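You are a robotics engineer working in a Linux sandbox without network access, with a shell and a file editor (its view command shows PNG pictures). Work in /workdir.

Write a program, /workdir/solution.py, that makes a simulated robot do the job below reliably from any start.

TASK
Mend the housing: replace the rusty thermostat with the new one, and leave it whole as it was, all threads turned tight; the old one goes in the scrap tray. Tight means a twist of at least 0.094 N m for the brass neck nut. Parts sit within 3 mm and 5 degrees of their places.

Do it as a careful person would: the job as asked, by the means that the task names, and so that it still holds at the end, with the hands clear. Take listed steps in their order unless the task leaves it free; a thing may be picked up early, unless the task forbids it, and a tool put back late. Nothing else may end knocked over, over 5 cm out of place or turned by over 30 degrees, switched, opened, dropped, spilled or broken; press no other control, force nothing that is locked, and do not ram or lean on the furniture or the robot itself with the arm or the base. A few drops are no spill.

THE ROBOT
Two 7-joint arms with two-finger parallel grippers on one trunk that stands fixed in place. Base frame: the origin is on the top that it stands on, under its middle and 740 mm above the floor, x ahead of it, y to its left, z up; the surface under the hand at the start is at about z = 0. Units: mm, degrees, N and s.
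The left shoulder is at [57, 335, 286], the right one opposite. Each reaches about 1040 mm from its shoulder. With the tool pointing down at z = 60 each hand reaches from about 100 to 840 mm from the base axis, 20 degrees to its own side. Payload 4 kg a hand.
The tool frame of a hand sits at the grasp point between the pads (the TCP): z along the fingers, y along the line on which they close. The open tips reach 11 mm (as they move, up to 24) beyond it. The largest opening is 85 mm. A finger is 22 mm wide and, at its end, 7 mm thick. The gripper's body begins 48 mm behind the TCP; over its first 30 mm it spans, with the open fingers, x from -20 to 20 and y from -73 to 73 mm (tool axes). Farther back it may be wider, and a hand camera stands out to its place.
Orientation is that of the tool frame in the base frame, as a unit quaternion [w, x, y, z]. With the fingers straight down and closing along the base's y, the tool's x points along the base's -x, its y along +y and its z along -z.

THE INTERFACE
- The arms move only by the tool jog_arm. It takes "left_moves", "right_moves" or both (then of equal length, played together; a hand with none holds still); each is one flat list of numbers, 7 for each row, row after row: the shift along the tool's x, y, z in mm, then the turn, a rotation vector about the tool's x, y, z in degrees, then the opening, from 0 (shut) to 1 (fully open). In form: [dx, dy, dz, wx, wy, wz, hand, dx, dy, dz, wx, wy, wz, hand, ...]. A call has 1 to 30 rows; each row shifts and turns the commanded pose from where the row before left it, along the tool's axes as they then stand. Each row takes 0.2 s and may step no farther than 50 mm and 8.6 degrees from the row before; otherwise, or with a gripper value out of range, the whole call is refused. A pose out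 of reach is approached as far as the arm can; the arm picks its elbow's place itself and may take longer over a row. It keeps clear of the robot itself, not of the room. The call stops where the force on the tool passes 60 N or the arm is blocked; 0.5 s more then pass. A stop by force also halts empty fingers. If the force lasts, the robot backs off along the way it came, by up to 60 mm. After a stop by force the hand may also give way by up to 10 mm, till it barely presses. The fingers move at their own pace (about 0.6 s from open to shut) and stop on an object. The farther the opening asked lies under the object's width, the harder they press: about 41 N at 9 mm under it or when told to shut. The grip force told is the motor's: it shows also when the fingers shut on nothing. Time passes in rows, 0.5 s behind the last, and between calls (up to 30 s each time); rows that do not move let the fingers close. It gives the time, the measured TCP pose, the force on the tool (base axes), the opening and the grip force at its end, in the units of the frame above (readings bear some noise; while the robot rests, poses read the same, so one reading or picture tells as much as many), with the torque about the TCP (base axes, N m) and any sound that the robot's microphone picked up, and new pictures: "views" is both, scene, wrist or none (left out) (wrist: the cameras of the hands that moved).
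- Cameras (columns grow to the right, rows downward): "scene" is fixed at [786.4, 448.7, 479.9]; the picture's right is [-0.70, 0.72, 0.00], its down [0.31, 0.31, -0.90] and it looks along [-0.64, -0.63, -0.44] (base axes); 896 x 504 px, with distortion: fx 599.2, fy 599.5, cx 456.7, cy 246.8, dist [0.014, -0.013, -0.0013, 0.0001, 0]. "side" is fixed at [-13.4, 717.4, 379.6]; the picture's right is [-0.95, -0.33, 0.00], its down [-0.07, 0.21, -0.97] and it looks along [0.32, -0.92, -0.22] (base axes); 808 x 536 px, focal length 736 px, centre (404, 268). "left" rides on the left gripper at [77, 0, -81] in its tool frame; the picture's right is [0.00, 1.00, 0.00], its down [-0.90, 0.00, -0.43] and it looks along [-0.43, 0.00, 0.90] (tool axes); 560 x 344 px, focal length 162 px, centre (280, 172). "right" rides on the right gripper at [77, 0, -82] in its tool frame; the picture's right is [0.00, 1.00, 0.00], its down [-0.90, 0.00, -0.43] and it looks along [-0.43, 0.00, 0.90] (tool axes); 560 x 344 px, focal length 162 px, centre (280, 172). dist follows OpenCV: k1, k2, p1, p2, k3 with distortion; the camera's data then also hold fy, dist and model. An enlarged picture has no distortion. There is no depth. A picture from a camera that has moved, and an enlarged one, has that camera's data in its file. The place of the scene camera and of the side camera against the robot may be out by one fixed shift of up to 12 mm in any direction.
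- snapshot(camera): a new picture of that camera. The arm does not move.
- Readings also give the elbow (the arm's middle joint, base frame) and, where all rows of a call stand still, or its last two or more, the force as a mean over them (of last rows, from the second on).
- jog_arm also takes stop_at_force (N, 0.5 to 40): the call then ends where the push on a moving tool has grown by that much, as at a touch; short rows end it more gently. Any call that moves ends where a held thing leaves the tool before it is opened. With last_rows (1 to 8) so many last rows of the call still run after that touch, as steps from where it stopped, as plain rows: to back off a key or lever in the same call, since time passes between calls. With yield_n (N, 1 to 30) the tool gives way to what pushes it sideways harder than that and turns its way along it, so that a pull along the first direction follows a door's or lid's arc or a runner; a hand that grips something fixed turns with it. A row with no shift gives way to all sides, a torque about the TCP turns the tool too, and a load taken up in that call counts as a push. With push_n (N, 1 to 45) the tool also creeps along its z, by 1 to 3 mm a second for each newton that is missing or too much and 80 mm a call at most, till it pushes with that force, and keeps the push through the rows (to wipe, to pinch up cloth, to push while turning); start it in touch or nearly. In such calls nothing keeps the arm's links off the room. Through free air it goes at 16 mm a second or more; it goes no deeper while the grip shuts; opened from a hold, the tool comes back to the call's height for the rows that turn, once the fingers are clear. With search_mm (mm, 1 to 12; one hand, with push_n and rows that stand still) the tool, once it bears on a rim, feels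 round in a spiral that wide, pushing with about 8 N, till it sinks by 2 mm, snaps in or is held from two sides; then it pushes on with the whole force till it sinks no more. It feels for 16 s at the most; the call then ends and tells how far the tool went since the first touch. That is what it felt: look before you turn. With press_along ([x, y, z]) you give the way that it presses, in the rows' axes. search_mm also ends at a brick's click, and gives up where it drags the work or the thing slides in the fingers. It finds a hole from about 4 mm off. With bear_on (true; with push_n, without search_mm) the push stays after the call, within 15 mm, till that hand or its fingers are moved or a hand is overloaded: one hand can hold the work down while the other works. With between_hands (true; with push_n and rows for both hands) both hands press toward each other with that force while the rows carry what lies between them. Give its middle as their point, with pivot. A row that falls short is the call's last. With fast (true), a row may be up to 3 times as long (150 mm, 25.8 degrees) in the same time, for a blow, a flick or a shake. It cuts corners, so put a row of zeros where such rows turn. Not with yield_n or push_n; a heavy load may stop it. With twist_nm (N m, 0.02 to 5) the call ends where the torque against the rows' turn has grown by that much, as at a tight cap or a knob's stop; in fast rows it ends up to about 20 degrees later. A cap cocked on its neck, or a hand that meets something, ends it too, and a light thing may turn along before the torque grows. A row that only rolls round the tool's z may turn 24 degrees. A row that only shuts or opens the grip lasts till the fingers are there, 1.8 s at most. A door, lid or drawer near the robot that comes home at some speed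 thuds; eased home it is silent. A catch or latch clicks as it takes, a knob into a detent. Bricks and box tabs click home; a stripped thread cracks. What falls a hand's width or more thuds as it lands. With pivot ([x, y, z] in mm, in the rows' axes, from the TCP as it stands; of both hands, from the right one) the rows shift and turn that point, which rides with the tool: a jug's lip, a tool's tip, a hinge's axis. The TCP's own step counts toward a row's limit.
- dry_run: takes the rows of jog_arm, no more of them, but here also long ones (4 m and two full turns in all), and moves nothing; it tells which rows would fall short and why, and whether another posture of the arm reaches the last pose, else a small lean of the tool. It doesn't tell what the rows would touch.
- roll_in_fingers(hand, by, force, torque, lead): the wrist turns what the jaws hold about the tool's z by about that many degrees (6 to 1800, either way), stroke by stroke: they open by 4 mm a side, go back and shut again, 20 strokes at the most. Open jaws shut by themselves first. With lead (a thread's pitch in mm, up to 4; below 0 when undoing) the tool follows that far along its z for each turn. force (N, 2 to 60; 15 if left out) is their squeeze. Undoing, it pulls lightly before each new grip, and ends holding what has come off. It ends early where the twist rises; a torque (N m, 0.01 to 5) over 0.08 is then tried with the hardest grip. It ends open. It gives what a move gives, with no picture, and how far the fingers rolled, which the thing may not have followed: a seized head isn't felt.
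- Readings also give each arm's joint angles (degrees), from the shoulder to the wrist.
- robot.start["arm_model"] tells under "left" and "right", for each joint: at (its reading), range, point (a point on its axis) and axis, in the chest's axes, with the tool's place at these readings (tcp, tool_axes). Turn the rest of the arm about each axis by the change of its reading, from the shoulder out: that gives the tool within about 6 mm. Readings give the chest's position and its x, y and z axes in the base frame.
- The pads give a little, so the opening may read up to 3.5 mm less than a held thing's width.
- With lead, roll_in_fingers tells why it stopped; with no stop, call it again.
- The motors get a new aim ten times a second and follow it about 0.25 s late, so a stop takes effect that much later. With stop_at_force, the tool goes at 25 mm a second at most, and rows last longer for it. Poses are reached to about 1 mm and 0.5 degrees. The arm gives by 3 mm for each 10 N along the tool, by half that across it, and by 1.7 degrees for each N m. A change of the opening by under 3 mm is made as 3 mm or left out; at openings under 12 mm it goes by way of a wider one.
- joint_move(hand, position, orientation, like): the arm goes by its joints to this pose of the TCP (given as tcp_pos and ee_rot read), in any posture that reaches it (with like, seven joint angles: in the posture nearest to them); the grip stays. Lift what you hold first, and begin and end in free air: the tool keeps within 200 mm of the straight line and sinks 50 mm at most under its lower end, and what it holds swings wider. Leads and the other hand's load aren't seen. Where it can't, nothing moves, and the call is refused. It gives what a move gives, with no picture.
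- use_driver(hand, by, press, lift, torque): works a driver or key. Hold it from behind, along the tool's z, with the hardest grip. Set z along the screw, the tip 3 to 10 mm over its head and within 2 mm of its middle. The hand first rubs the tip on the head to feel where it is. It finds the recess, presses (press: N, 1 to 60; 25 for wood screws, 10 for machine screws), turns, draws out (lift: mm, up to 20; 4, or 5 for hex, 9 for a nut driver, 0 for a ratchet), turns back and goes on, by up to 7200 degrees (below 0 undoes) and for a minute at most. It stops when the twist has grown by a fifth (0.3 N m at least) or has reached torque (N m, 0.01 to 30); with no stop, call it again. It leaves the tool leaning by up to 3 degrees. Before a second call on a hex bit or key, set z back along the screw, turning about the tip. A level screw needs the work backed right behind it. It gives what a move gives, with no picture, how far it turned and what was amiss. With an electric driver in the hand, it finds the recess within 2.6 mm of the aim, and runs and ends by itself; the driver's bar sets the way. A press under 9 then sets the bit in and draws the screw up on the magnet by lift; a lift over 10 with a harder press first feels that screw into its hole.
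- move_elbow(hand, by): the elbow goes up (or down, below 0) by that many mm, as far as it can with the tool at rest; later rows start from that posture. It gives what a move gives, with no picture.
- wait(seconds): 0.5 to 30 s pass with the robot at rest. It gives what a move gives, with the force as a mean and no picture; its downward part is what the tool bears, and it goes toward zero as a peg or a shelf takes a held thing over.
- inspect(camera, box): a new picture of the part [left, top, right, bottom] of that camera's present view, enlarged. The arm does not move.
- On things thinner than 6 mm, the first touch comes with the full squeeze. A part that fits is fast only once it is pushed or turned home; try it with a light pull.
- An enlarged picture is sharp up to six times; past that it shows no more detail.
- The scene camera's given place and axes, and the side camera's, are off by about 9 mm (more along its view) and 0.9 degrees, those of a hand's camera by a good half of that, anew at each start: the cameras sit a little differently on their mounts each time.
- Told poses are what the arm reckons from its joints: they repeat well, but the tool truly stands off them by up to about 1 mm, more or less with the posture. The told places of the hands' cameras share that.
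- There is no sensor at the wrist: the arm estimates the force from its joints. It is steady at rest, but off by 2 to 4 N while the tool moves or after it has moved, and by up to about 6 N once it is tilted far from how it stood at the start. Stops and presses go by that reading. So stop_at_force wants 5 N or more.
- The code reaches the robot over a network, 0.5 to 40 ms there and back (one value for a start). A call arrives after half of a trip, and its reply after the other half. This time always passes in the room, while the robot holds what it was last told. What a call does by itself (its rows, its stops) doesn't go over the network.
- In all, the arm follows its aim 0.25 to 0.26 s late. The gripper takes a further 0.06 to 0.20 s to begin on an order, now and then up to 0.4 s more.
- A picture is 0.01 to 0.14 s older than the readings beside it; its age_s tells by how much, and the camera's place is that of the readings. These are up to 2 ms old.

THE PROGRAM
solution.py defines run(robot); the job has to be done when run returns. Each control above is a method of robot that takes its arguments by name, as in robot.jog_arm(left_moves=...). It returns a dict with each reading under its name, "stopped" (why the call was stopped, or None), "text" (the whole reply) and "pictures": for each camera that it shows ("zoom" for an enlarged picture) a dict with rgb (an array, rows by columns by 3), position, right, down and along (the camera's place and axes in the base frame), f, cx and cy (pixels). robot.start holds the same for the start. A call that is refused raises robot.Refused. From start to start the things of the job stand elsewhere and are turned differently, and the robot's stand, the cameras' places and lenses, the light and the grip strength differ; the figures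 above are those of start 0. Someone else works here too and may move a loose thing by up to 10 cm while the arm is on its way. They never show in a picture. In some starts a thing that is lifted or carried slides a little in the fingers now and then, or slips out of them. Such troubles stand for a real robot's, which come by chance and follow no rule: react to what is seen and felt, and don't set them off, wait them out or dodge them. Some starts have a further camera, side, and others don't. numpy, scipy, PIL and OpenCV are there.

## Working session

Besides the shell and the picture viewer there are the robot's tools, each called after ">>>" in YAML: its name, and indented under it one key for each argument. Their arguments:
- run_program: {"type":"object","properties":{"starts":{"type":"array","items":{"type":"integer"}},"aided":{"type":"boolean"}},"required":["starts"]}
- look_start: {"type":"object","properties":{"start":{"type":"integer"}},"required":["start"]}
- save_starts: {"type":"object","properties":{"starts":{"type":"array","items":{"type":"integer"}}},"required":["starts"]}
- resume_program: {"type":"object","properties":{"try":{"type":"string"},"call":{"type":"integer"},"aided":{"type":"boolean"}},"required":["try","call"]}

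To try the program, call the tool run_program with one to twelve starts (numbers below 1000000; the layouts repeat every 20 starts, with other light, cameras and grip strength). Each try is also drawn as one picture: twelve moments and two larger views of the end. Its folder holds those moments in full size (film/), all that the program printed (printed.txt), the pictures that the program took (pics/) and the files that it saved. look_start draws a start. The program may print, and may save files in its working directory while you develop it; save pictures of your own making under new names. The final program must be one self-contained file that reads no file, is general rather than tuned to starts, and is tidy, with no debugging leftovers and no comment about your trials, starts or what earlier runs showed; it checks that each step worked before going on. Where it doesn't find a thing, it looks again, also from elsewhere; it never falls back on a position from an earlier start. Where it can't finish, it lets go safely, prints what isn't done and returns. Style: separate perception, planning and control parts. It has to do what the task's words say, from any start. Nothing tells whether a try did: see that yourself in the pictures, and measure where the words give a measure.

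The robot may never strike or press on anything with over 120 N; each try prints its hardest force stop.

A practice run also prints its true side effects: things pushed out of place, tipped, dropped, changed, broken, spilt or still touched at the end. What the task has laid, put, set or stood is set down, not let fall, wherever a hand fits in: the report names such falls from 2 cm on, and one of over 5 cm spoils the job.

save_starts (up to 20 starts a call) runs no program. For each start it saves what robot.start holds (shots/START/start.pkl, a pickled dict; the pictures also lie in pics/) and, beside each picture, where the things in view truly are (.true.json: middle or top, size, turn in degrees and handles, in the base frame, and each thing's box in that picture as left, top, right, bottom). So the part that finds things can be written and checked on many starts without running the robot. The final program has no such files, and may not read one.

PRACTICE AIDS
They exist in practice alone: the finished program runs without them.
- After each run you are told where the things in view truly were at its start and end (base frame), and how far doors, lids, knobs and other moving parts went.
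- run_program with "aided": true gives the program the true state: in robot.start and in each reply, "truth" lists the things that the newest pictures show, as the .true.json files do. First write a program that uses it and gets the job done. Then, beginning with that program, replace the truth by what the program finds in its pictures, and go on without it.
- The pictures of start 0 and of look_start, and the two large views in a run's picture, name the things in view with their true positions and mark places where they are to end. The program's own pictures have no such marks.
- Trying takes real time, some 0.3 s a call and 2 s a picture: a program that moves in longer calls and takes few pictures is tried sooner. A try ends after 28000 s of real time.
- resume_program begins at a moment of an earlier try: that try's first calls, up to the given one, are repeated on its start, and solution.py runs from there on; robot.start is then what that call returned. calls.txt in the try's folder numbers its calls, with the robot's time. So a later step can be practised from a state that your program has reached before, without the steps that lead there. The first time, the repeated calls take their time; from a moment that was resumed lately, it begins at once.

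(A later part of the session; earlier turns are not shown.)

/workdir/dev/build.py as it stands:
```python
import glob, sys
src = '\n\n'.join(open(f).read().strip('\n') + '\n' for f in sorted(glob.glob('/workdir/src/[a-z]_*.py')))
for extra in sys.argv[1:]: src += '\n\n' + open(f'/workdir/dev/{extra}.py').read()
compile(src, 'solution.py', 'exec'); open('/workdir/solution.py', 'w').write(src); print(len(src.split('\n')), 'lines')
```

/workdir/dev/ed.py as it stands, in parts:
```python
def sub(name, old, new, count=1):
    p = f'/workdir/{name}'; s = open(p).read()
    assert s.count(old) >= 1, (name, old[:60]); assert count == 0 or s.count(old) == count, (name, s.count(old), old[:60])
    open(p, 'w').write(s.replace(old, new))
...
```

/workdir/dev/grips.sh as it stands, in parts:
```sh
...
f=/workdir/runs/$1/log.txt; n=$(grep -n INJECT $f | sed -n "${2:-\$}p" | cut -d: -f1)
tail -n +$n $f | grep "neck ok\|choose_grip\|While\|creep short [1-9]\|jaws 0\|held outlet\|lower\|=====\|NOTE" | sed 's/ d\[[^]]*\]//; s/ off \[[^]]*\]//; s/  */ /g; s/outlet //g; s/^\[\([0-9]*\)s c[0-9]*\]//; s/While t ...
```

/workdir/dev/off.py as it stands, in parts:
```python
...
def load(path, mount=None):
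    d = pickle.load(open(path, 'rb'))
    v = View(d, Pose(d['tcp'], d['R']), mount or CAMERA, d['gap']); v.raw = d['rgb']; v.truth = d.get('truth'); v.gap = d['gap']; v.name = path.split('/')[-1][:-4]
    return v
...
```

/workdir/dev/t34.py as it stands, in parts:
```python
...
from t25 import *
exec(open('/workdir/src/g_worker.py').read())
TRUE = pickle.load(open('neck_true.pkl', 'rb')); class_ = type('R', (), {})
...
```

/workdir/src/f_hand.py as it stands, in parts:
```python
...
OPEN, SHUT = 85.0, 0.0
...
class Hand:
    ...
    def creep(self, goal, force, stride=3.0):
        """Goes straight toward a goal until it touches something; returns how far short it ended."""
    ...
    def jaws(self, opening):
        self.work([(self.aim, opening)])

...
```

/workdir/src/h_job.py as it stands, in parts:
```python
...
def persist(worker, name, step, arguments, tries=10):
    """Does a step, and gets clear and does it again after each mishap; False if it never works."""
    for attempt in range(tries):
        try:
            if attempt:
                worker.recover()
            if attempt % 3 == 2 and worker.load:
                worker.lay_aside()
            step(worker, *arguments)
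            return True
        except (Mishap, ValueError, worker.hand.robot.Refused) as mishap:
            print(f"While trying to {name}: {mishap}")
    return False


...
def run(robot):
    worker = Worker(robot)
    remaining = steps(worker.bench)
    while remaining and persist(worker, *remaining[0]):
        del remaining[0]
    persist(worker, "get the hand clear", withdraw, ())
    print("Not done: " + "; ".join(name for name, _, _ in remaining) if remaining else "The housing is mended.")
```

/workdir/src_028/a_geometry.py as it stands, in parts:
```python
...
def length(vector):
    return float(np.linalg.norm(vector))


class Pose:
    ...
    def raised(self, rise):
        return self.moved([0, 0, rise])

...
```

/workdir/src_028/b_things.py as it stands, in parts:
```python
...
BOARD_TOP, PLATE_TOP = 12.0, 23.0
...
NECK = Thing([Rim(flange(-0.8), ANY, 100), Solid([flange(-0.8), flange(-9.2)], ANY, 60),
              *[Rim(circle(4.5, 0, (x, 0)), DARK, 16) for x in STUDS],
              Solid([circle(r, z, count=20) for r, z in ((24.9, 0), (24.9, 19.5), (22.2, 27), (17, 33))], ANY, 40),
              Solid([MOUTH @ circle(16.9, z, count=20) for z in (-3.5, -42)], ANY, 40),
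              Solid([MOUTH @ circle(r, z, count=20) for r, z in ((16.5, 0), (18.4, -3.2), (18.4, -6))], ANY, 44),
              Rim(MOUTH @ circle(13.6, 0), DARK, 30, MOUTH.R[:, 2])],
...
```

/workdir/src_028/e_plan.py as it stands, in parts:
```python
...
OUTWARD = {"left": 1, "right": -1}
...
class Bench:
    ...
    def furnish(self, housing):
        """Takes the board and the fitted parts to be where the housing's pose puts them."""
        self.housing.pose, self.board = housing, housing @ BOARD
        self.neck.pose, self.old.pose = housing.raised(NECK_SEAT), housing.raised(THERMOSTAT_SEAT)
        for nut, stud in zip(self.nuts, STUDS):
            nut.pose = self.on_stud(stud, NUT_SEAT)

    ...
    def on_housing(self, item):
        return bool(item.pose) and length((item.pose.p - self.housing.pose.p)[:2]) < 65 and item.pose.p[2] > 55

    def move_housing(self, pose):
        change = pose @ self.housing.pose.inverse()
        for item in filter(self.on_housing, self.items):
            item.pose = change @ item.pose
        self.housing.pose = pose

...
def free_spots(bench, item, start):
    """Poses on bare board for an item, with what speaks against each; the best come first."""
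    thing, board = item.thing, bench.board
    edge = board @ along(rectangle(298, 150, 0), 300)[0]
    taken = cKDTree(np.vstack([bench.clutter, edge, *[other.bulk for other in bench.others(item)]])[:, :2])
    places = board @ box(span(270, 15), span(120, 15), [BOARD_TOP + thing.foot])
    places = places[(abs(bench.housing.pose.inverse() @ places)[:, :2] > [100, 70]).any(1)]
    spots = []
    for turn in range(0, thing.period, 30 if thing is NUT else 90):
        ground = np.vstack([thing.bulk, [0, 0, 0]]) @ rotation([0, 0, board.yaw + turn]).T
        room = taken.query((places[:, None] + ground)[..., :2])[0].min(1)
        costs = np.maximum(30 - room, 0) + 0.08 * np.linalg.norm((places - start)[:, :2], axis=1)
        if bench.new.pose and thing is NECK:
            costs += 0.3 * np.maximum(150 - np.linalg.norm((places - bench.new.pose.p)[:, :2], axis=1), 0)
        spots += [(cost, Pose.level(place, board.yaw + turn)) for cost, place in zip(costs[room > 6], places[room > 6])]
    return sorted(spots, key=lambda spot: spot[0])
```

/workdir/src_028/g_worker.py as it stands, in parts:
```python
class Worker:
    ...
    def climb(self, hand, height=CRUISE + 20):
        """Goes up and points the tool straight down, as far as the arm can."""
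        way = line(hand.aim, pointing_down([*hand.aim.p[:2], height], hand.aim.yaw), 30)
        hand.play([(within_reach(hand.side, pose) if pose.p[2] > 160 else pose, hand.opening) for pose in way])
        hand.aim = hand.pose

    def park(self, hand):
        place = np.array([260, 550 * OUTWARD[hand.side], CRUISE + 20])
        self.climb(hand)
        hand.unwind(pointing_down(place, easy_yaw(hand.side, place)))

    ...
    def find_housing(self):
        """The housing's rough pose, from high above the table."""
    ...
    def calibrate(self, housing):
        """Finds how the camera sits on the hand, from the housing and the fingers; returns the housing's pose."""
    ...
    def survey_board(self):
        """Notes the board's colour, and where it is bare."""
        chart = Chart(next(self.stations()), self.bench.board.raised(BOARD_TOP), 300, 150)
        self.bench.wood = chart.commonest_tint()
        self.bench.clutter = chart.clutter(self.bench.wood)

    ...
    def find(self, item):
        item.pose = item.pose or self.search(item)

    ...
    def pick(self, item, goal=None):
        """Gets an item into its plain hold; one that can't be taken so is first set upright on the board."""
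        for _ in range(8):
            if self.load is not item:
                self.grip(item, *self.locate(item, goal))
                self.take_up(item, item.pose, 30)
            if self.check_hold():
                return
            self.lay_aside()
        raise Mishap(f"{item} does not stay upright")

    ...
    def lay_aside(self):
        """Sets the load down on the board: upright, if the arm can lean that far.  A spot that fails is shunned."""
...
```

```bash
cd /workdir && cat > /tmp/e.py <<'E'
import sys; sys.path.insert(0,'dev')
from ed import *
sub('src/e_plan.py','''        if bench.new.pose and thing is NECK:
            costs += 0.3 * np.maximum(150 - np.linalg.norm((places - bench.new.pose.p)[:, :2], axis=1), 0)
''','''        for other in bench.loose_thermostats() if thing is NECK else []:
            costs += 0.4 * np.maximum(150 - np.linalg.norm((places - other.pose.p)[:, :2], axis=1), 0)
''')
sub('src/e_plan.py','''    def move_housing(self, pose):
''','''    def loose_thermostats(self):
        return [item for item in (self.old, self.new) if item.pose and not self.on_housing(item)]

    def is_beside_neck(self, item):
        """Whether an item is a loose thermostat that the neck, laid aside, may keep the hand from."""
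        return (item in self.loose_thermostats() and self.neck.pose and not self.on_housing(self.neck)
                and length(item.pose.p - self.neck.pose.p) < 125)

    def move_housing(self, pose):
''')
sub('src/g_worker.py','''        for _ in range(8):
            if self.load is not item:
''','''        if len(self.missed) > 1 and self.bench.is_beside_neck(item):
            self.pick(self.bench.neck)
        if self.load not in (None, item):
            self.lay_aside()
        for _ in range(8):
            if self.load is not item:
''')
sub('src/g_worker.py','''        """Gets an item into its plain hold; one that can't be taken so is first set upright on the board."""
''','''        """Gets an item into its plain hold: after making room round it, or setting it upright, if need be."""
''')
E
python /tmp/e.py; awk 'length>120' src/*; cat > dev/resume_new.py <<'E'
# ---- practice: go on from a moment at which everything lies about
_steps = steps
def lost(worker):
    b = worker.bench
    worker.park(worker.hands[1]); b.furnish(worker.find_housing()); b.furnish(worker.calibrate(b.housing.pose)); worker.survey_board()
    for item in (b.neck, b.old, *b.nuts): item.pose = None
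    for item in (b.tray, b.neck, b.old, b.new, *b.nuts): worker.find(item)
def steps(bench):
    return [('find all', lost, ())] + _steps(bench)[5:7]
E
grep -n -A3 "INJECT the new" runs/029_start436/log.txt | cut -c1-120; python dev/build.py harness resume_new
```

```text
213:!! 481s v70 INJECT the new thermostat H [ -0.  -0. 132.] gap 0.0
214-!! 481s v70 While trying to fit the new thermostat: slip
215-[485s c250] creep short 0.0 l [267.2  18.9 227.9] yaw -0.3 lean 0 off [ 0.1 -0.3  0.1] gap 11.9 j [ 33  16 -29 105  
216-[485s c251] leads [[360, 34, 12], [389, 207, 12], [237, -263, 12], [293, -264, 12]]
1898 lines
```

>>> resume_program:
  try: "029_start436"
  call: 250
  aided: true

```text
start 436: the program ran to its end; ended at 492 s after 6 calls; force stops 0; side effects: none; picture: runs/030_start436/film.png
truly, at the start (base frame, mm): new thermostat middle [390.0, 266.0, 36.0], turned 171.0 degrees; outlet neck middle [268.0, 20.0, 107.0], turned -90.0 degrees; brass neck nut middle [267.0, 75.0, 81.0], turned -90.0 degrees; brass neck nut middle [267.0, -35.0, 81.0], turned -90.0 degrees; scrap tray top [390.0, -185.0, 16.0], turned -90.0 degrees; scrap tray middle [390.0, -185.0, 26.0], turned -90.0 degrees; water housing middle [267.0, 20.0, 49.0], turned -90.0 degrees; thermostat job board middle [340.0, 20.0, 20.0], turned -90.0 degrees; thermostat leaflet middle [600.0, 20.0, 133.0], turned -90.0 degrees
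truly, at the end (base frame, mm): new thermostat middle [363.0, 39.0, 34.0], turned 70.0 degrees; outlet neck middle [416.0, 33.0, 54.0], turned -90.0 degrees; brass neck nut middle [356.0, 153.0, 19.0], turned -61.0 degrees; brass neck nut middle [384.0, -73.0, 19.0], turned -60.0 degrees; rusty thermostat middle [394.0, -186.0, 39.0], turned -90.0 degrees; scrap tray top [390.0, -185.0, 16.0], turned -90.0 degrees; water housing middle [267.0, 20.0, 49.0], turned -90.0 degrees; thermostat job board middle [340.0, 20.0, 20.0], turned -90.0 degrees; thermostat leaflet middle [600.0, 20.0, 133.0], turned -90.0 degrees; scrap tray middle [390.0, -185.0, 26.0], turned -90.0 degrees
Traceback (most recent call last):
  File "solution.py", line 1884, in run
    try: _run(Spy(robot))
         ~~~~^^^^^^^^^^^^
  File "solution.py", line 1794, in run
    while remaining and persist(worker, *remaining[0]):
                        ~~~~~~~^^^^^^^^^^^^^^^^^^^^^^^
  File "solution.py", line 1881, in persist
    say('=====', name); return _persist(worker, name, *a, **k)
                               ~~~~~~~~^^^^^^^^^^^^^^^^^^^^^^^
  File "solution.py", line 1776, in persist
    step(worker, *arguments)
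    ~~~~^^^^^^^^^^^^^^^^^^^^
  File "solution.py", line 1893, in lost
    worker.park(worker.hands[1]); b.furnish(worker.find_housing()); b.furnish(worker.calibrate(b.housing.pose)); worker.survey_board()
                                            ~~~~~~~~~~~~~~~~~~~^^
  File "solution.py", line 1232, in find_housing
    pose = recognise(HOUSING, guess, [hand.look(guess.p, 170)], 65, rise=6, tilt=0.7, doubt=0.12)
                                      ~~~~~~~~~^^^^^^^^^^^^^^
  File "solution.py", line 1826, in look
    v = _look(self, point, radius); ST['n'] += 1; v.n = ST['n']; v.truth = ST['truth']
  File "solution.py", line 1076, in look
    full = self.robot.start["pictures"][self.side]
           ~~~~~~~~~~~~~~~~~~~~~~~~~~~~^^^^^^^^^^^
KeyError: 'left'
```

```bash
cd /workdir && cat >> dev/resume_new.py <<'E'
_run3 = run
def run(robot):
    robot.start['pictures'] = {s: robot.snapshot(camera=s)['pictures'][s] for s in OUTWARD}
    _run3(robot)
E
python dev/build.py harness resume_new
```

```text
1902 lines
```

>>> resume_program:
  try: "029_start436"
  call: 250
  aided: true

```text
start 436: the program ran to its end; ended at 854 s after 217 calls; force stops 0; side effects: none; picture: runs/031_start436/film.png
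truly, at the start (base frame, mm): new thermostat middle [390.0, 266.0, 36.0], turned 171.0 degrees; outlet neck middle [268.0, 20.0, 107.0], turned -90.0 degrees; brass neck nut middle [267.0, 75.0, 81.0], turned -90.0 degrees; brass neck nut middle [267.0, -35.0, 81.0], turned -90.0 degrees; scrap tray top [390.0, -185.0, 16.0], turned -90.0 degrees; scrap tray middle [390.0, -185.0, 26.0], turned -90.0 degrees; water housing middle [267.0, 20.0, 49.0], turned -90.0 degrees; thermostat job board middle [340.0, 20.0, 20.0], turned -90.0 degrees; thermostat leaflet middle [600.0, 20.0, 133.0], turned -90.0 degrees
truly, at the end (base frame, mm): new thermostat middle [267.0, 19.0, 59.0], turned 90.0 degrees; outlet neck middle [269.0, 19.0, 107.0], turned -90.0 degrees; brass neck nut middle [356.0, 153.0, 19.0], turned -61.0 degrees; brass neck nut middle [384.0, -73.0, 19.0], turned -60.0 degrees; rusty thermostat middle [394.0, -186.0, 39.0], turned -90.0 degrees; scrap tray top [390.0, -185.0, 16.0], turned -90.0 degrees; water housing middle [267.0, 20.0, 49.0], turned -90.0 degrees; thermostat job board middle [340.0, 20.0, 20.0], turned -90.0 degrees
The housing is mended.
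```

```bash
cd /workdir; grep "choose_grip\|While\|=====\|lower\|held " runs/031_start436/log.txt | sed 's/ d\[[^]]*\]//; s/ off \[[^]]*\]//; s/  */ /g; s/new thermostat/NT/g; s/^\[\([0-9]*\)s c[0-9]*\]//; s/While trying to [^:]*//' | grep -v "held step" | cut -c1-110 | head -40
```

```text
 ===== find all
 ===== fit the NT
 choose_grip left drawback 155 [361.2 34.7 42.5] yaw -124 lean 30 width 53
 choose_grip left drawback 154 [361.1 34.6 42.6] yaw -123 lean 30 width 53
!! 606s v61 : the hand met something on its way to the NT
 choose_grip left drawback 117 [364.8 40.2 44.4] yaw -123 lean 0 width 53
 choose_grip left drawback 117 [364.7 39.8 44.5] yaw -123 lean 0 width 53
!! 623s v63 : the hand met something on its way to the NT
 choose_grip left drawback 0 [416.8 31.5 53.4] yaw 180 lean 0 width 48.3
 v65 held outlet neck ok q0.63 [415.4 31.8 51.5] yaw -90.2 tilt 0.3 err [-0.1 -1.1 0. ] -0.2 truetilt 0
 v66 held outlet neck ok q0.73 [296. 213.4 47.3] yaw -0.5 tilt 0.5 err [ 1.2 -1.3 -0.2] -0.5 truetilt 1
 lower high -0.6
 choose_grip left drawback 117 [364.7 39.8 44.5] yaw -123 lean 0 width 53
 choose_grip left drawback 119 [367.5 37.2 44. ] yaw -123 lean 0 width 53
 v70 held NT ok q0.59 [365.9 35.6 63.3] yaw 57.4 tilt 139.1 err [ 0.9 -0.4 0.3] -0.6 truetilt 140
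 v71 held NT ok q0.61 [ 265.8 -237.2 62.9] yaw -90.1 tilt 79.1 err [ 0.8 -0.2 0.9] 3.9 truetilt 80
 lower high 2.5
 choose_grip left drawback 0 [ 265.1 -204. 71.7] yaw -4 lean 1 width 12.2
 v79 held NT ok q0.90 [ 265.5 -203.5 65.1] yaw 85.6 tilt 0.3 err [ 0.5 -0.5 0.1] -0.4 truetilt 0
 v81 held NT ok q0.89 [267.9 18.6 100.5] yaw 89.6 tilt 0.2 err [ 0.9 -1.4 0.5] -0.4 truetilt 0
 lower high 0.4
 ===== fit the outlet neck
 choose_grip left drawback 0 [296.8 213. 54.4] yaw 90 lean 0 width 48.3
 choose_grip left drawback 44 [290.1 268.1 52.9] yaw 94 lean 15 width 49
 choose_grip left drawback 44 [289.4 268.2 53.2] yaw 94 lean 15 width 49
 v91 held outlet neck ok q0.70 [289.8 272.1 52. ] yaw 3.6 tilt 0.1 err [ 0.7 -0.4 -0.5] -0.4 truetilt 0
 v92 held outlet neck ok q0.70 [296.9 213.5 46.9] yaw -0.2 tilt 0.2 err [ 0.8 -1.1 -0.6] -0.2 truetilt 0
 lower high -0.4
 choose_grip left drawback 0 [297.5 213.7 54.6] yaw 90 lean 0 width 48.3
 v95 held outlet neck ok q0.70 [298.7 213.7 52. ] yaw -0.2 tilt 0.3 err [ 0.6 -0.7 -0.5] -0.2 truetilt 0
 v97 held outlet neck ok q0.74 [268.5 17.4 107.7] yaw -90.3 tilt 0.2 err [ 1. -1.5 0.2] -0.3 truetilt 0
 lower high -0.6
 ===== get the hand clear
```

```bash
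cd /workdir && cat > /tmp/e.py <<'E'
import sys; sys.path.insert(0,'dev')
from ed import *
sub('src/h_job.py','''def run(robot):
''','''def let_go(worker):
    """Lowers the load where it is until it bears, and leaves it there."""
    hand = worker.hand
    if worker.load:
        hand.creep(hand.aim.raised(BOARD_TOP - hand.aim.p[2]), 6)
        hand.jaws(min(hand.gap + worker.load.thing.spare, OPEN))
        worker.load = None
    worker.climb(hand)


def run(robot):
''')
sub('src/h_job.py','''    persist(worker, "get the hand clear", withdraw, ())
''','''    if not persist(worker, "get the hand clear", withdraw, ()):
        persist(worker, "let go", let_go, ())
''')
sub('src/h_job.py','except (Mishap, ValueError, worker.hand.robot.Refused)','except (Mishap, ValueError, cv2.error, worker.hand.robot.Refused)')
E
python /tmp/e.py; awk 'length>120' src/*; python dev/build.py harness inject
```

```text
1929 lines
```

>>> run_program:
  starts: [428,431,432,433,435,437,438,439,445,449,454,442]
  aided: true

```text
start 428: the program ran to its end; ended at 1041 s after 571 calls; force stops 0; side effects: none; picture: runs/032_start428/film.png
truly, at the start (base frame, mm): new thermostat middle [379.0, 122.0, 35.0], turned -115.0 degrees; outlet neck middle [218.0, 20.0, 107.0], turned -90.0 degrees; brass neck nut middle [217.0, 75.0, 81.0], turned -90.0 degrees; brass neck nut middle [217.0, -35.0, 81.0], turned -90.0 degrees; scrap tray top [340.0, -185.0, 16.0], turned -90.0 degrees; scrap tray middle [340.0, -185.0, 26.0], turned -90.0 degrees; thermostat leaflet middle [553.0, -34.0, 133.0], turned -90.0 degrees; water housing middle [217.0, 20.0, 49.0], turned -90.0 degrees; thermostat job board middle [290.0, 20.0, 20.0], turned -90.0 degrees
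truly, at the end (base frame, mm): new thermostat middle [217.0, 20.0, 59.0], turned -90.0 degrees; outlet neck middle [218.0, 19.0, 107.0], turned -90.0 degrees; brass neck nut middle [217.0, 75.0, 81.0], turned -52.0 degrees; brass neck nut middle [217.0, -35.0, 81.0], turned -104.0 degrees; rusty thermostat middle [341.0, -186.0, 39.0], turned 90.0 degrees; scrap tray top [340.0, -185.0, 16.0], turned -90.0 degrees; water housing middle [217.0, 20.0, 49.0], turned -90.0 degrees; thermostat job board middle [290.0, 20.0, 20.0], turned -90.0 degrees; thermostat leaflet middle [553.0, -34.0, 133.0], turned -90.0 degrees
The housing is mended.

start 431: the program ran to its end; ended at 1067 s after 606 calls; force stops 0; side effects: none; picture: runs/032_start431/film.png
truly, at the start (base frame, mm): new thermostat middle [397.0, 285.0, 35.0], turned -162.0 degrees; outlet neck middle [218.0, 20.0, 107.0], turned -90.0 degrees; brass neck nut middle [217.0, 75.0, 81.0], turned -90.0 degrees; brass neck nut middle [217.0, -35.0, 81.0], turned -90.0 degrees; scrap tray top [340.0, -185.0, 16.0], turned -90.0 degrees; scrap tray middle [340.0, -185.0, 26.0], turned -90.0 degrees; thermostat leaflet middle [550.0, 20.0, 133.0], turned -90.0 degrees; water housing middle [217.0, 20.0, 49.0], turned -90.0 degrees; thermostat job board middle [290.0, 20.0, 20.0], turned -90.0 degrees
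truly, at the end (base frame, mm): new thermostat middle [216.0, 21.0, 59.0], turned 90.0 degrees; outlet neck middle [218.0, 20.0, 107.0], turned -90.0 degrees; brass neck nut middle [217.0, 75.0, 81.0], turned -51.0 degrees; brass neck nut middle [217.0, -35.0, 81.0], turned -162.0 degrees; rusty thermostat middle [340.0, -185.0, 39.0], turned -90.0 degrees; scrap tray top [340.0, -185.0, 16.0], turned -90.0 degrees; water housing middle [217.0, 20.0, 49.0], turned -90.0 degrees; thermostat leaflet middle [550.0, 20.0, 133.0], turned -90.0 degrees; thermostat job board middle [290.0, 20.0, 20.0], turned -90.0 degrees
The housing is mended.

start 432: the program ran to its end; ended at 1756 s after 896 calls; force stops 0; side effects: none; picture: runs/032_start432/film.png
truly, at the start (base frame, mm): new thermostat middle [415.0, 298.0, 35.0], turned 102.0 degrees; outlet neck middle [218.0, 20.0, 107.0], turned -90.0 degrees; brass neck nut middle [217.0, 75.0, 81.0], turned -90.0 degrees; brass neck nut middle [217.0, -35.0, 81.0], turned -90.0 degrees; scrap tray top [340.0, -185.0, 16.0], turned -90.0 degrees; scrap tray middle [340.0, -185.0, 26.0], turned -90.0 degrees; thermostat leaflet middle [550.0, 20.0, 133.0], turned -90.0 degrees; thermostat job board middle [290.0, 20.0, 20.0], turned -90.0 degrees; water housing middle [217.0, 20.0, 49.0], turned -90.0 degrees
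truly, at the end (base frame, mm): new thermostat middle [218.0, 21.0, 59.0], turned 90.0 degrees; outlet neck middle [219.0, 20.0, 107.0], turned -90.0 degrees; brass neck nut middle [217.0, 75.0, 82.0], turned -165.0 degrees; brass neck nut middle [217.0, -35.0, 82.0], turned -36.0 degrees; rusty thermostat middle [340.0, -188.0, 39.0], turned 90.0 degrees; scrap tray top [340.0, -187.0, 16.0], turned -90.0 degrees; water housing middle [217.0, 20.0, 49.0], turned -90.0 degrees; thermostat leaflet middle [550.0, 20.0, 133.0], turned -90.0 degrees; thermostat job board middle [290.0, 20.0, 20.0], turned -90.0 degrees
The housing is mended.

start 433: the program ran to its end; ended at 988 s after 555 calls; force stops 0; side effects: none; picture: runs/032_start433/film.png
truly, at the start (base frame, mm): new thermostat middle [346.0, 51.0, 35.0], turned 98.0 degrees; outlet neck middle [218.0, 20.0, 107.0], turned -90.0 degrees; brass neck nut middle [217.0, 75.0, 81.0], turned -90.0 degrees; brass neck nut middle [217.0, -35.0, 81.0], turned -90.0 degrees; scrap tray top [340.0, -185.0, 16.0], turned -90.0 degrees; scrap tray middle [340.0, -185.0, 26.0], turned -90.0 degrees; thermostat leaflet middle [555.0, 18.0, 133.0], turned -89.0 degrees; water housing middle [217.0, 20.0, 49.0], turned -90.0 degrees; thermostat job board middle [290.0, 20.0, 20.0], turned -90.0 degrees
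truly, at the end (base frame, mm): new thermostat middle [216.0, 20.0, 59.0], turned 89.0 degrees; outlet neck middle [217.0, 20.0, 107.0], turned -91.0 degrees; brass neck nut middle [216.0, 75.0, 81.0], turned -117.0 degrees; brass neck nut middle [216.0, -35.0, 81.0], turned -47.0 degrees; rusty thermostat middle [339.0, -186.0, 39.0], turned -90.0 degrees; scrap tray top [340.0, -185.0, 16.0], turned -90.0 degrees; water housing middle [216.0, 20.0, 49.0], turned -90.0 degrees; thermostat leaflet middle [555.0, 18.0, 133.0], turned -89.0 degrees; thermostat job board middle [290.0, 20.0, 20.0], turned -90.0 degrees
The housing is mended.

start 435: the program ran to its end; ended at 1090 s after 584 calls; force stops 0; side effects: none; picture: runs/032_start435/film.png
truly, at the start (base frame, mm): new thermostat middle [436.0, 287.0, 35.0], turned 103.0 degrees; outlet neck middle [218.0, 20.0, 107.0], turned -90.0 degrees; brass neck nut middle [217.0, 75.0, 81.0], turned -90.0 degrees; brass neck nut middle [217.0, -35.0, 81.0], turned -90.0 degrees; scrap tray top [340.0, -185.0, 16.0], turned -90.0 degrees; thermostat leaflet middle [550.0, 20.0, 133.0], turned -90.0 degrees; scrap tray middle [340.0, -185.0, 26.0], turned -90.0 degrees; thermostat job board middle [290.0, 20.0, 20.0], turned -90.0 degrees; water housing middle [217.0, 20.0, 49.0], turned -90.0 degrees
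truly, at the end (base frame, mm): new thermostat middle [217.0, 20.0, 59.0], turned 89.0 degrees; outlet neck middle [218.0, 20.0, 107.0], turned -90.0 degrees; brass neck nut middle [217.0, 75.0, 81.0], turned -58.0 degrees; brass neck nut middle [217.0, -35.0, 81.0], turned -47.0 degrees; rusty thermostat middle [340.0, -186.0, 39.0], turned -135.0 degrees; scrap tray top [340.0, -185.0, 16.0], turned -90.0 degrees; water housing middle [217.0, 20.0, 49.0], turned -90.0 degrees; thermostat leaflet middle [550.0, 20.0, 133.0], turned -90.0 degrees; thermostat job board middle [290.0, 20.0, 20.0], turned -90.0 degrees
The housing is mended.

start 437: the program ran to its end; ended at 1468 s after 786 calls; force stops 0; side effects: none; picture: runs/032_start437/film.png
truly, at the start (base frame, mm): new thermostat middle [408.0, 222.0, 36.0], turned -77.0 degrees; outlet neck middle [218.0, 20.0, 107.0], turned -90.0 degrees; brass neck nut middle [217.0, 75.0, 81.0], turned -90.0 degrees; brass neck nut middle [217.0, -35.0, 81.0], turned -90.0 degrees; scrap tray top [340.0, -185.0, 16.0], turned -90.0 degrees; scrap tray middle [340.0, -185.0, 26.0], turned -90.0 degrees; thermostat leaflet middle [550.0, 20.0, 133.0], turned -90.0 degrees; thermostat job board middle [290.0, 20.0, 20.0], turned -90.0 degrees; water housing middle [217.0, 20.0, 49.0], turned -90.0 degrees
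truly, at the end (base frame, mm): new thermostat middle [217.0, 20.0, 59.0], turned -90.0 degrees; outlet neck middle [218.0, 20.0, 107.0], turned -90.0 degrees; brass neck nut middle [217.0, 75.0, 82.0], turned -166.0 degrees; brass neck nut middle [217.0, -35.0, 82.0], turned 144.0 degrees; rusty thermostat middle [341.0, -189.0, 39.0], turned 136.0 degrees; scrap tray top [341.0, -189.0, 16.0], turned -89.0 degrees; water housing middle [217.0, 20.0, 49.0], turned -90.0 degrees; thermostat job board middle [290.0, 20.0, 20.0], turned -90.0 degrees; thermostat leaflet middle [575.0, 20.0, 133.0], turned -97.0 degrees
The housing is mended.

start 438: the program ran to its end; ended at 1130 s after 660 calls; force stops 0; side effects: none; picture: runs/032_start438/film.png
truly, at the start (base frame, mm): new thermostat middle [380.0, 72.0, 35.0], turned -109.0 degrees; outlet neck middle [218.0, 20.0, 107.0], turned -90.0 degrees; brass neck nut middle [217.0, 75.0, 81.0], turned -90.0 degrees; brass neck nut middle [217.0, -35.0, 81.0], turned -90.0 degrees; scrap tray top [340.0, -185.0, 16.0], turned -90.0 degrees; thermostat leaflet middle [550.0, 109.0, 133.0], turned -90.0 degrees; scrap tray middle [340.0, -185.0, 26.0], turned -90.0 degrees; thermostat job board middle [290.0, 20.0, 20.0], turned -90.0 degrees; water housing middle [217.0, 20.0, 49.0], turned -90.0 degrees
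truly, at the end (base frame, mm): new thermostat middle [216.0, 20.0, 59.0], turned 90.0 degrees; outlet neck middle [217.0, 21.0, 107.0], turned -90.0 degrees; brass neck nut middle [217.0, 75.0, 82.0], turned 15.0 degrees; brass neck nut middle [217.0, -35.0, 82.0], turned -35.0 degrees; rusty thermostat middle [340.0, -185.0, 39.0], turned -90.0 degrees; scrap tray top [340.0, -185.0, 16.0], turned -90.0 degrees; water housing middle [217.0, 20.0, 49.0], turned -90.0 degrees; thermostat job board middle [290.0, 20.0, 20.0], turned -90.0 degrees; thermostat leaflet middle [550.0, 109.0, 133.0], turned -90.0 degrees
The housing is mended.

start 439: the program ran to its end; ended at 1071 s after 604 calls; force stops 0; side effects: none; picture: runs/032_start439/film.png
truly, at the start (base frame, mm): new thermostat middle [415.0, 89.0, 35.0], turned 131.0 degrees; outlet neck middle [430.0, -32.0, 107.0], turned 0.0 degrees; brass neck nut middle [375.0, -33.0, 81.0], turned 0.0 degrees; brass neck nut middle [485.0, -33.0, 81.0], turned 0.0 degrees; scrap tray top [635.0, 90.0, 16.0], turned 0.0 degrees; thermostat leaflet middle [411.0, 303.0, 133.0], turned 0.0 degrees; water housing middle [430.0, -33.0, 49.0], turned 0.0 degrees; thermostat job board middle [430.0, 40.0, 20.0], turned 0.0 degrees
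truly, at the end (base frame, mm): new thermostat middle [430.0, -33.0, 59.0], turned 0.0 degrees; outlet neck middle [430.0, -32.0, 107.0], turned 0.0 degrees; brass neck nut middle [375.0, -32.0, 81.0], turned 98.0 degrees; brass neck nut middle [485.0, -33.0, 81.0], turned 107.0 degrees; rusty thermostat middle [635.0, 90.0, 39.0], turned 0.0 degrees; scrap tray top [635.0, 90.0, 16.0], turned 0.0 degrees; water housing middle [430.0, -33.0, 49.0], turned 0.0 degrees; thermostat leaflet middle [411.0, 303.0, 133.0], turned 0.0 degrees; thermostat job board middle [430.0, 40.0, 20.0], turned 0.0 degrees
The housing is mended.

start 445: the program ran to its end; ended at 1026 s after 556 calls; force stops 0; side effects: none; picture: runs/032_start445/film.png
truly, at the start (base frame, mm): new thermostat middle [457.0, 110.0, 35.0], turned 35.0 degrees; outlet neck middle [530.0, -32.0, 107.0], turned 0.0 degrees; brass neck nut middle [475.0, -33.0, 81.0], turned 0.0 degrees; brass neck nut middle [585.0, -33.0, 81.0], turned 0.0 degrees; scrap tray top [735.0, 90.0, 16.0], turned 0.0 degrees; thermostat leaflet middle [493.0, 306.0, 133.0], turned 0.0 degrees; thermostat job board middle [530.0, 40.0, 20.0], turned 0.0 degrees; water housing middle [530.0, -33.0, 49.0], turned 0.0 degrees
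truly, at the end (base frame, mm): new thermostat middle [530.0, -33.0, 59.0], turned 180.0 degrees; outlet neck middle [530.0, -31.0, 107.0], turned 0.0 degrees; brass neck nut middle [475.0, -33.0, 81.0], turned 92.0 degrees; brass neck nut middle [585.0, -33.0, 81.0], turned 45.0 degrees; rusty thermostat middle [722.0, 90.0, 39.0], turned 45.0 degrees; scrap tray top [735.0, 90.0, 16.0], turned 0.0 degrees; water housing middle [530.0, -33.0, 49.0], turned 0.0 degrees; thermostat job board middle [530.0, 40.0, 20.0], turned 0.0 degrees; thermostat leaflet middle [493.0, 306.0, 133.0], turned 0.0 degrees
The housing is mended.

start 449: the program ran to its end; ended at 1198 s after 764 calls; force stops 0; side effects: none; picture: runs/032_start449/film.png
truly, at the start (base frame, mm): new thermostat middle [262.0, 58.0, 35.0], turned -148.0 degrees; outlet neck middle [530.0, -32.0, 107.0], turned 0.0 degrees; brass neck nut middle [475.0, -33.0, 81.0], turned 0.0 degrees; brass neck nut middle [585.0, -33.0, 81.0], turned 0.0 degrees; scrap tray top [735.0, 90.0, 16.0], turned 0.0 degrees; thermostat leaflet middle [530.0, 300.0, 133.0], turned 0.0 degrees; water housing middle [530.0, -33.0, 49.0], turned 0.0 degrees; thermostat job board middle [530.0, 40.0, 20.0], turned 0.0 degrees
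truly, at the end (base frame, mm): new thermostat middle [530.0, -33.0, 59.0], turned 180.0 degrees; outlet neck middle [530.0, -32.0, 107.0], turned -1.0 degrees; brass neck nut middle [475.0, -33.0, 81.0], turned -141.0 degrees; brass neck nut middle [585.0, -33.0, 81.0], turned 168.0 degrees; rusty thermostat middle [722.0, 90.0, 39.0], turned 0.0 degrees; scrap tray top [735.0, 90.0, 16.0], turned 0.0 degrees; water housing middle [530.0, -33.0, 49.0], turned 0.0 degrees; thermostat leaflet middle [530.0, 300.0, 133.0], turned 0.0 degrees; thermostat job board middle [530.0, 40.0, 20.0], turned 0.0 degrees
The housing is mended.

start 454: the program ran to its end; ended at 673 s after 338 calls; force stops 0; side effects: none; picture: runs/032_start454/film.png
truly, at the start (base frame, mm): new thermostat middle [433.0, 94.0, 35.0], turned 154.0 degrees; outlet neck middle [430.0, -32.0, 107.0], turned 0.0 degrees; brass neck nut middle [375.0, -33.0, 81.0], turned 0.0 degrees; brass neck nut middle [485.0, -33.0, 81.0], turned 0.0 degrees; scrap tray top [635.0, 90.0, 16.0], turned 0.0 degrees; thermostat leaflet middle [430.0, 300.0, 133.0], turned 0.0 degrees; thermostat job board middle [430.0, 40.0, 20.0], turned 0.0 degrees; water housing middle [430.0, -33.0, 49.0], turned 0.0 degrees; scrap tray middle [635.0, 90.0, 26.0], turned 0.0 degrees
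truly, at the end (base frame, mm): new thermostat middle [430.0, -33.0, 59.0], turned -180.0 degrees; outlet neck middle [204.0, 25.0, 28.0], turned -97.0 degrees; brass neck nut middle [275.0, -50.0, 19.0], turned 5.0 degrees; brass neck nut middle [626.0, -21.0, 19.0], turned 30.0 degrees; rusty thermostat middle [635.0, 90.0, 39.0], turned 0.0 degrees; scrap tray top [635.0, 90.0, 16.0], turned 0.0 degrees
Not done: fit the outlet neck; screw the first nut on; screw

start 442: the program ran to its end; ended at 1116 s after 650 calls; force stops 0; side effects: none; picture: runs/032_start442/film.png
truly, at the start (base frame, mm): new thermostat middle [395.0, 79.0, 35.0], turned 177.0 degrees; outlet neck middle [268.0, 20.0, 107.0], turned -90.0 degrees; brass neck nut middle [267.0, 75.0, 81.0], turned -90.0 degrees; brass neck nut middle [267.0, -35.0, 81.0], turned -90.0 degrees; scrap tray top [390.0, -185.0, 16.0], turned -90.0 degrees; scrap tray middle [390.0, -185.0, 26.0], turned -90.0 degrees; thermostat leaflet middle [600.0, 20.0, 133.0], turned -90.0 degrees; water housing middle [267.0, 20.0, 49.0], turned -90.0 degrees; thermostat job board middle [340.0, 20.0, 20.0], turned -90.0 degrees
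truly, at the end (base frame, mm): new thermostat middle [267.0, 20.0, 59.0], turned 90.0 degrees; outlet neck middle [268.0, 20.0, 107.0], turned -90.0 degrees; brass neck nut middle [267.0, 75.0, 81.0], turned -118.0 degrees; brass neck nut middle [267.0, -35.0, 81.0], turned -47.0 degrees; rusty thermostat middle [390.0, -186.0, 39.0], turned -90.0 degrees; scrap tray top [390.0, -185.0, 16.0], turned -90.0 degrees; water housing middle [267.0, 20.0, 49.0], turned -90.0 degrees; thermostat leaflet middle [600.0, 20.0, 133.0], turned -90.0 degrees; thermostat job board middle [340.0, 20.0, 20.0], turned -90.0 degrees
The housing is mended.
```

```bash
cd /workdir && ls && ls src dev && cat dev/build.py
```

```text
dev
pics
runs
shots
solution.py
src
src_019
src_021
src_023
src_025
src_026
src_028
start0
dev:
build.py
c1.py
c2.py
c3.py
common.py
data.py
dd.py
drops.py
drops_sum.py
e1.py
e10.py
e11.py
e12.py
e13.py
e14.py
e15.py
e16.py
e2.py
e3.py
e4.py
e5.py
e6.py
e7.py
e8.py
e9.py
ed.py
eng.py
eng2.py
fallen_poses.pkl
gauge.py
grips.sh
harness.py
index.pkl
inject.py
lefts.png
lg.sh
lib.py
lib2.py
ls.sh
m.png
m2.png
mont.py
mounts.pkl
neck_true.pkl
necks.pkl
necks.py
off.py
resume_new.py
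rights.png
scenes.png
sum.sh
t1.py
t10.py
t11.py
t12.py
t13.py
t14.py
t15.py
t16.py
t17.py
t18.py
t19.py
t2.py
t20.py
t21.py
t22.py
t23.py
t24.py
t25.py
t26.py
t27.py
t28.py
t29.py
t3.py
t30.py
t31.py
t32.py
t33.py
t34.py
t35.py
t4.py
t5.py
t6.py
t7.py
t8.py
t9.py

src:
a_geometry.py
b_things.py
c_engine.py
d_find.py
e_plan.py
f_hand.py
g_worker.py
h_job.py
import glob, sys
src = '\n\n'.join(open(f).read().strip('\n') + '\n' for f in sorted(glob.glob('/workdir/src/[a-z]_*.py')))
for extra in sys.argv[1:]: src += '\n\n' + open(f'/workdir/dev/{extra}.py').read()
compile(src, 'solution.py', 'exec'); open('/workdir/solution.py', 'w').write(src); print(len(src.split('\n')), 'lines')
```

```bash
cd /workdir && cat dev/grips.sh; cat dev/sum.sh; ls runs 2>/dev/null | tail -20; ls -d */ 
```

```text
#!/bin/bash
# grips.sh RUN_startN k lines : grip events after the k-th INJECT (default last)
f=/workdir/runs/$1/log.txt; n=$(grep -n INJECT $f | sed -n "${2:-\$}p" | cut -d: -f1)
tail -n +$n $f | grep "neck ok\|choose_grip\|While\|creep short [1-9]\|jaws 0\|held outlet\|lower\|=====\|NOTE" | sed 's/ d\[[^]]*\]//; s/ off \[[^]]*\]//; s/  */ /g; s/outlet //g; s/^\[\([0-9]*\)s c[0-9]*\]//; s/While trying to [^:]*//; s/\(\.[0-9]\)\([] ]\)/\2/g; s/truetilt/tt/; s/choose_grip/CG/; s/drawback /d/' | head -${3:-30} | cut -c1-${4:-125}
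#!/bin/bash
# sum.sh RUN : mishap summary
for d in /workdir/runs/$1_start*; do echo -n "${d##*start}: "; grep "^!!" $d/log.txt | grep -v ": slip$\| end$" | sed 's/^!! //; s/While trying to [^:]*: //; s/INJECT the /+/; s/ gap.*//; s/ H \[ */[/; s/\.\( \|\]\)/\1/g; s/  */ /g; s/thermostat/th/; s/the //g; s/ mm above its seat//; s/ v[0-9]*//; s/hand met something on its way to/MET/; s/nut does not follow fingers/nofollow/; s/N m, //' | cut -c1-70 | tr '\n' ';'; echo; done
029_start426
029_start427
029_start429
029_start430
029_start434
029_start436
030_start436
031_start436
032_start428
032_start431
032_start432
032_start433
032_start435
032_start437
032_start438
032_start439
032_start442
032_start445
032_start449
032_start454
dev/
pics/
runs/
shots/
src/
src_019/
src_021/
src_023/
src_025/
src_026/
src_028/
start0/
```

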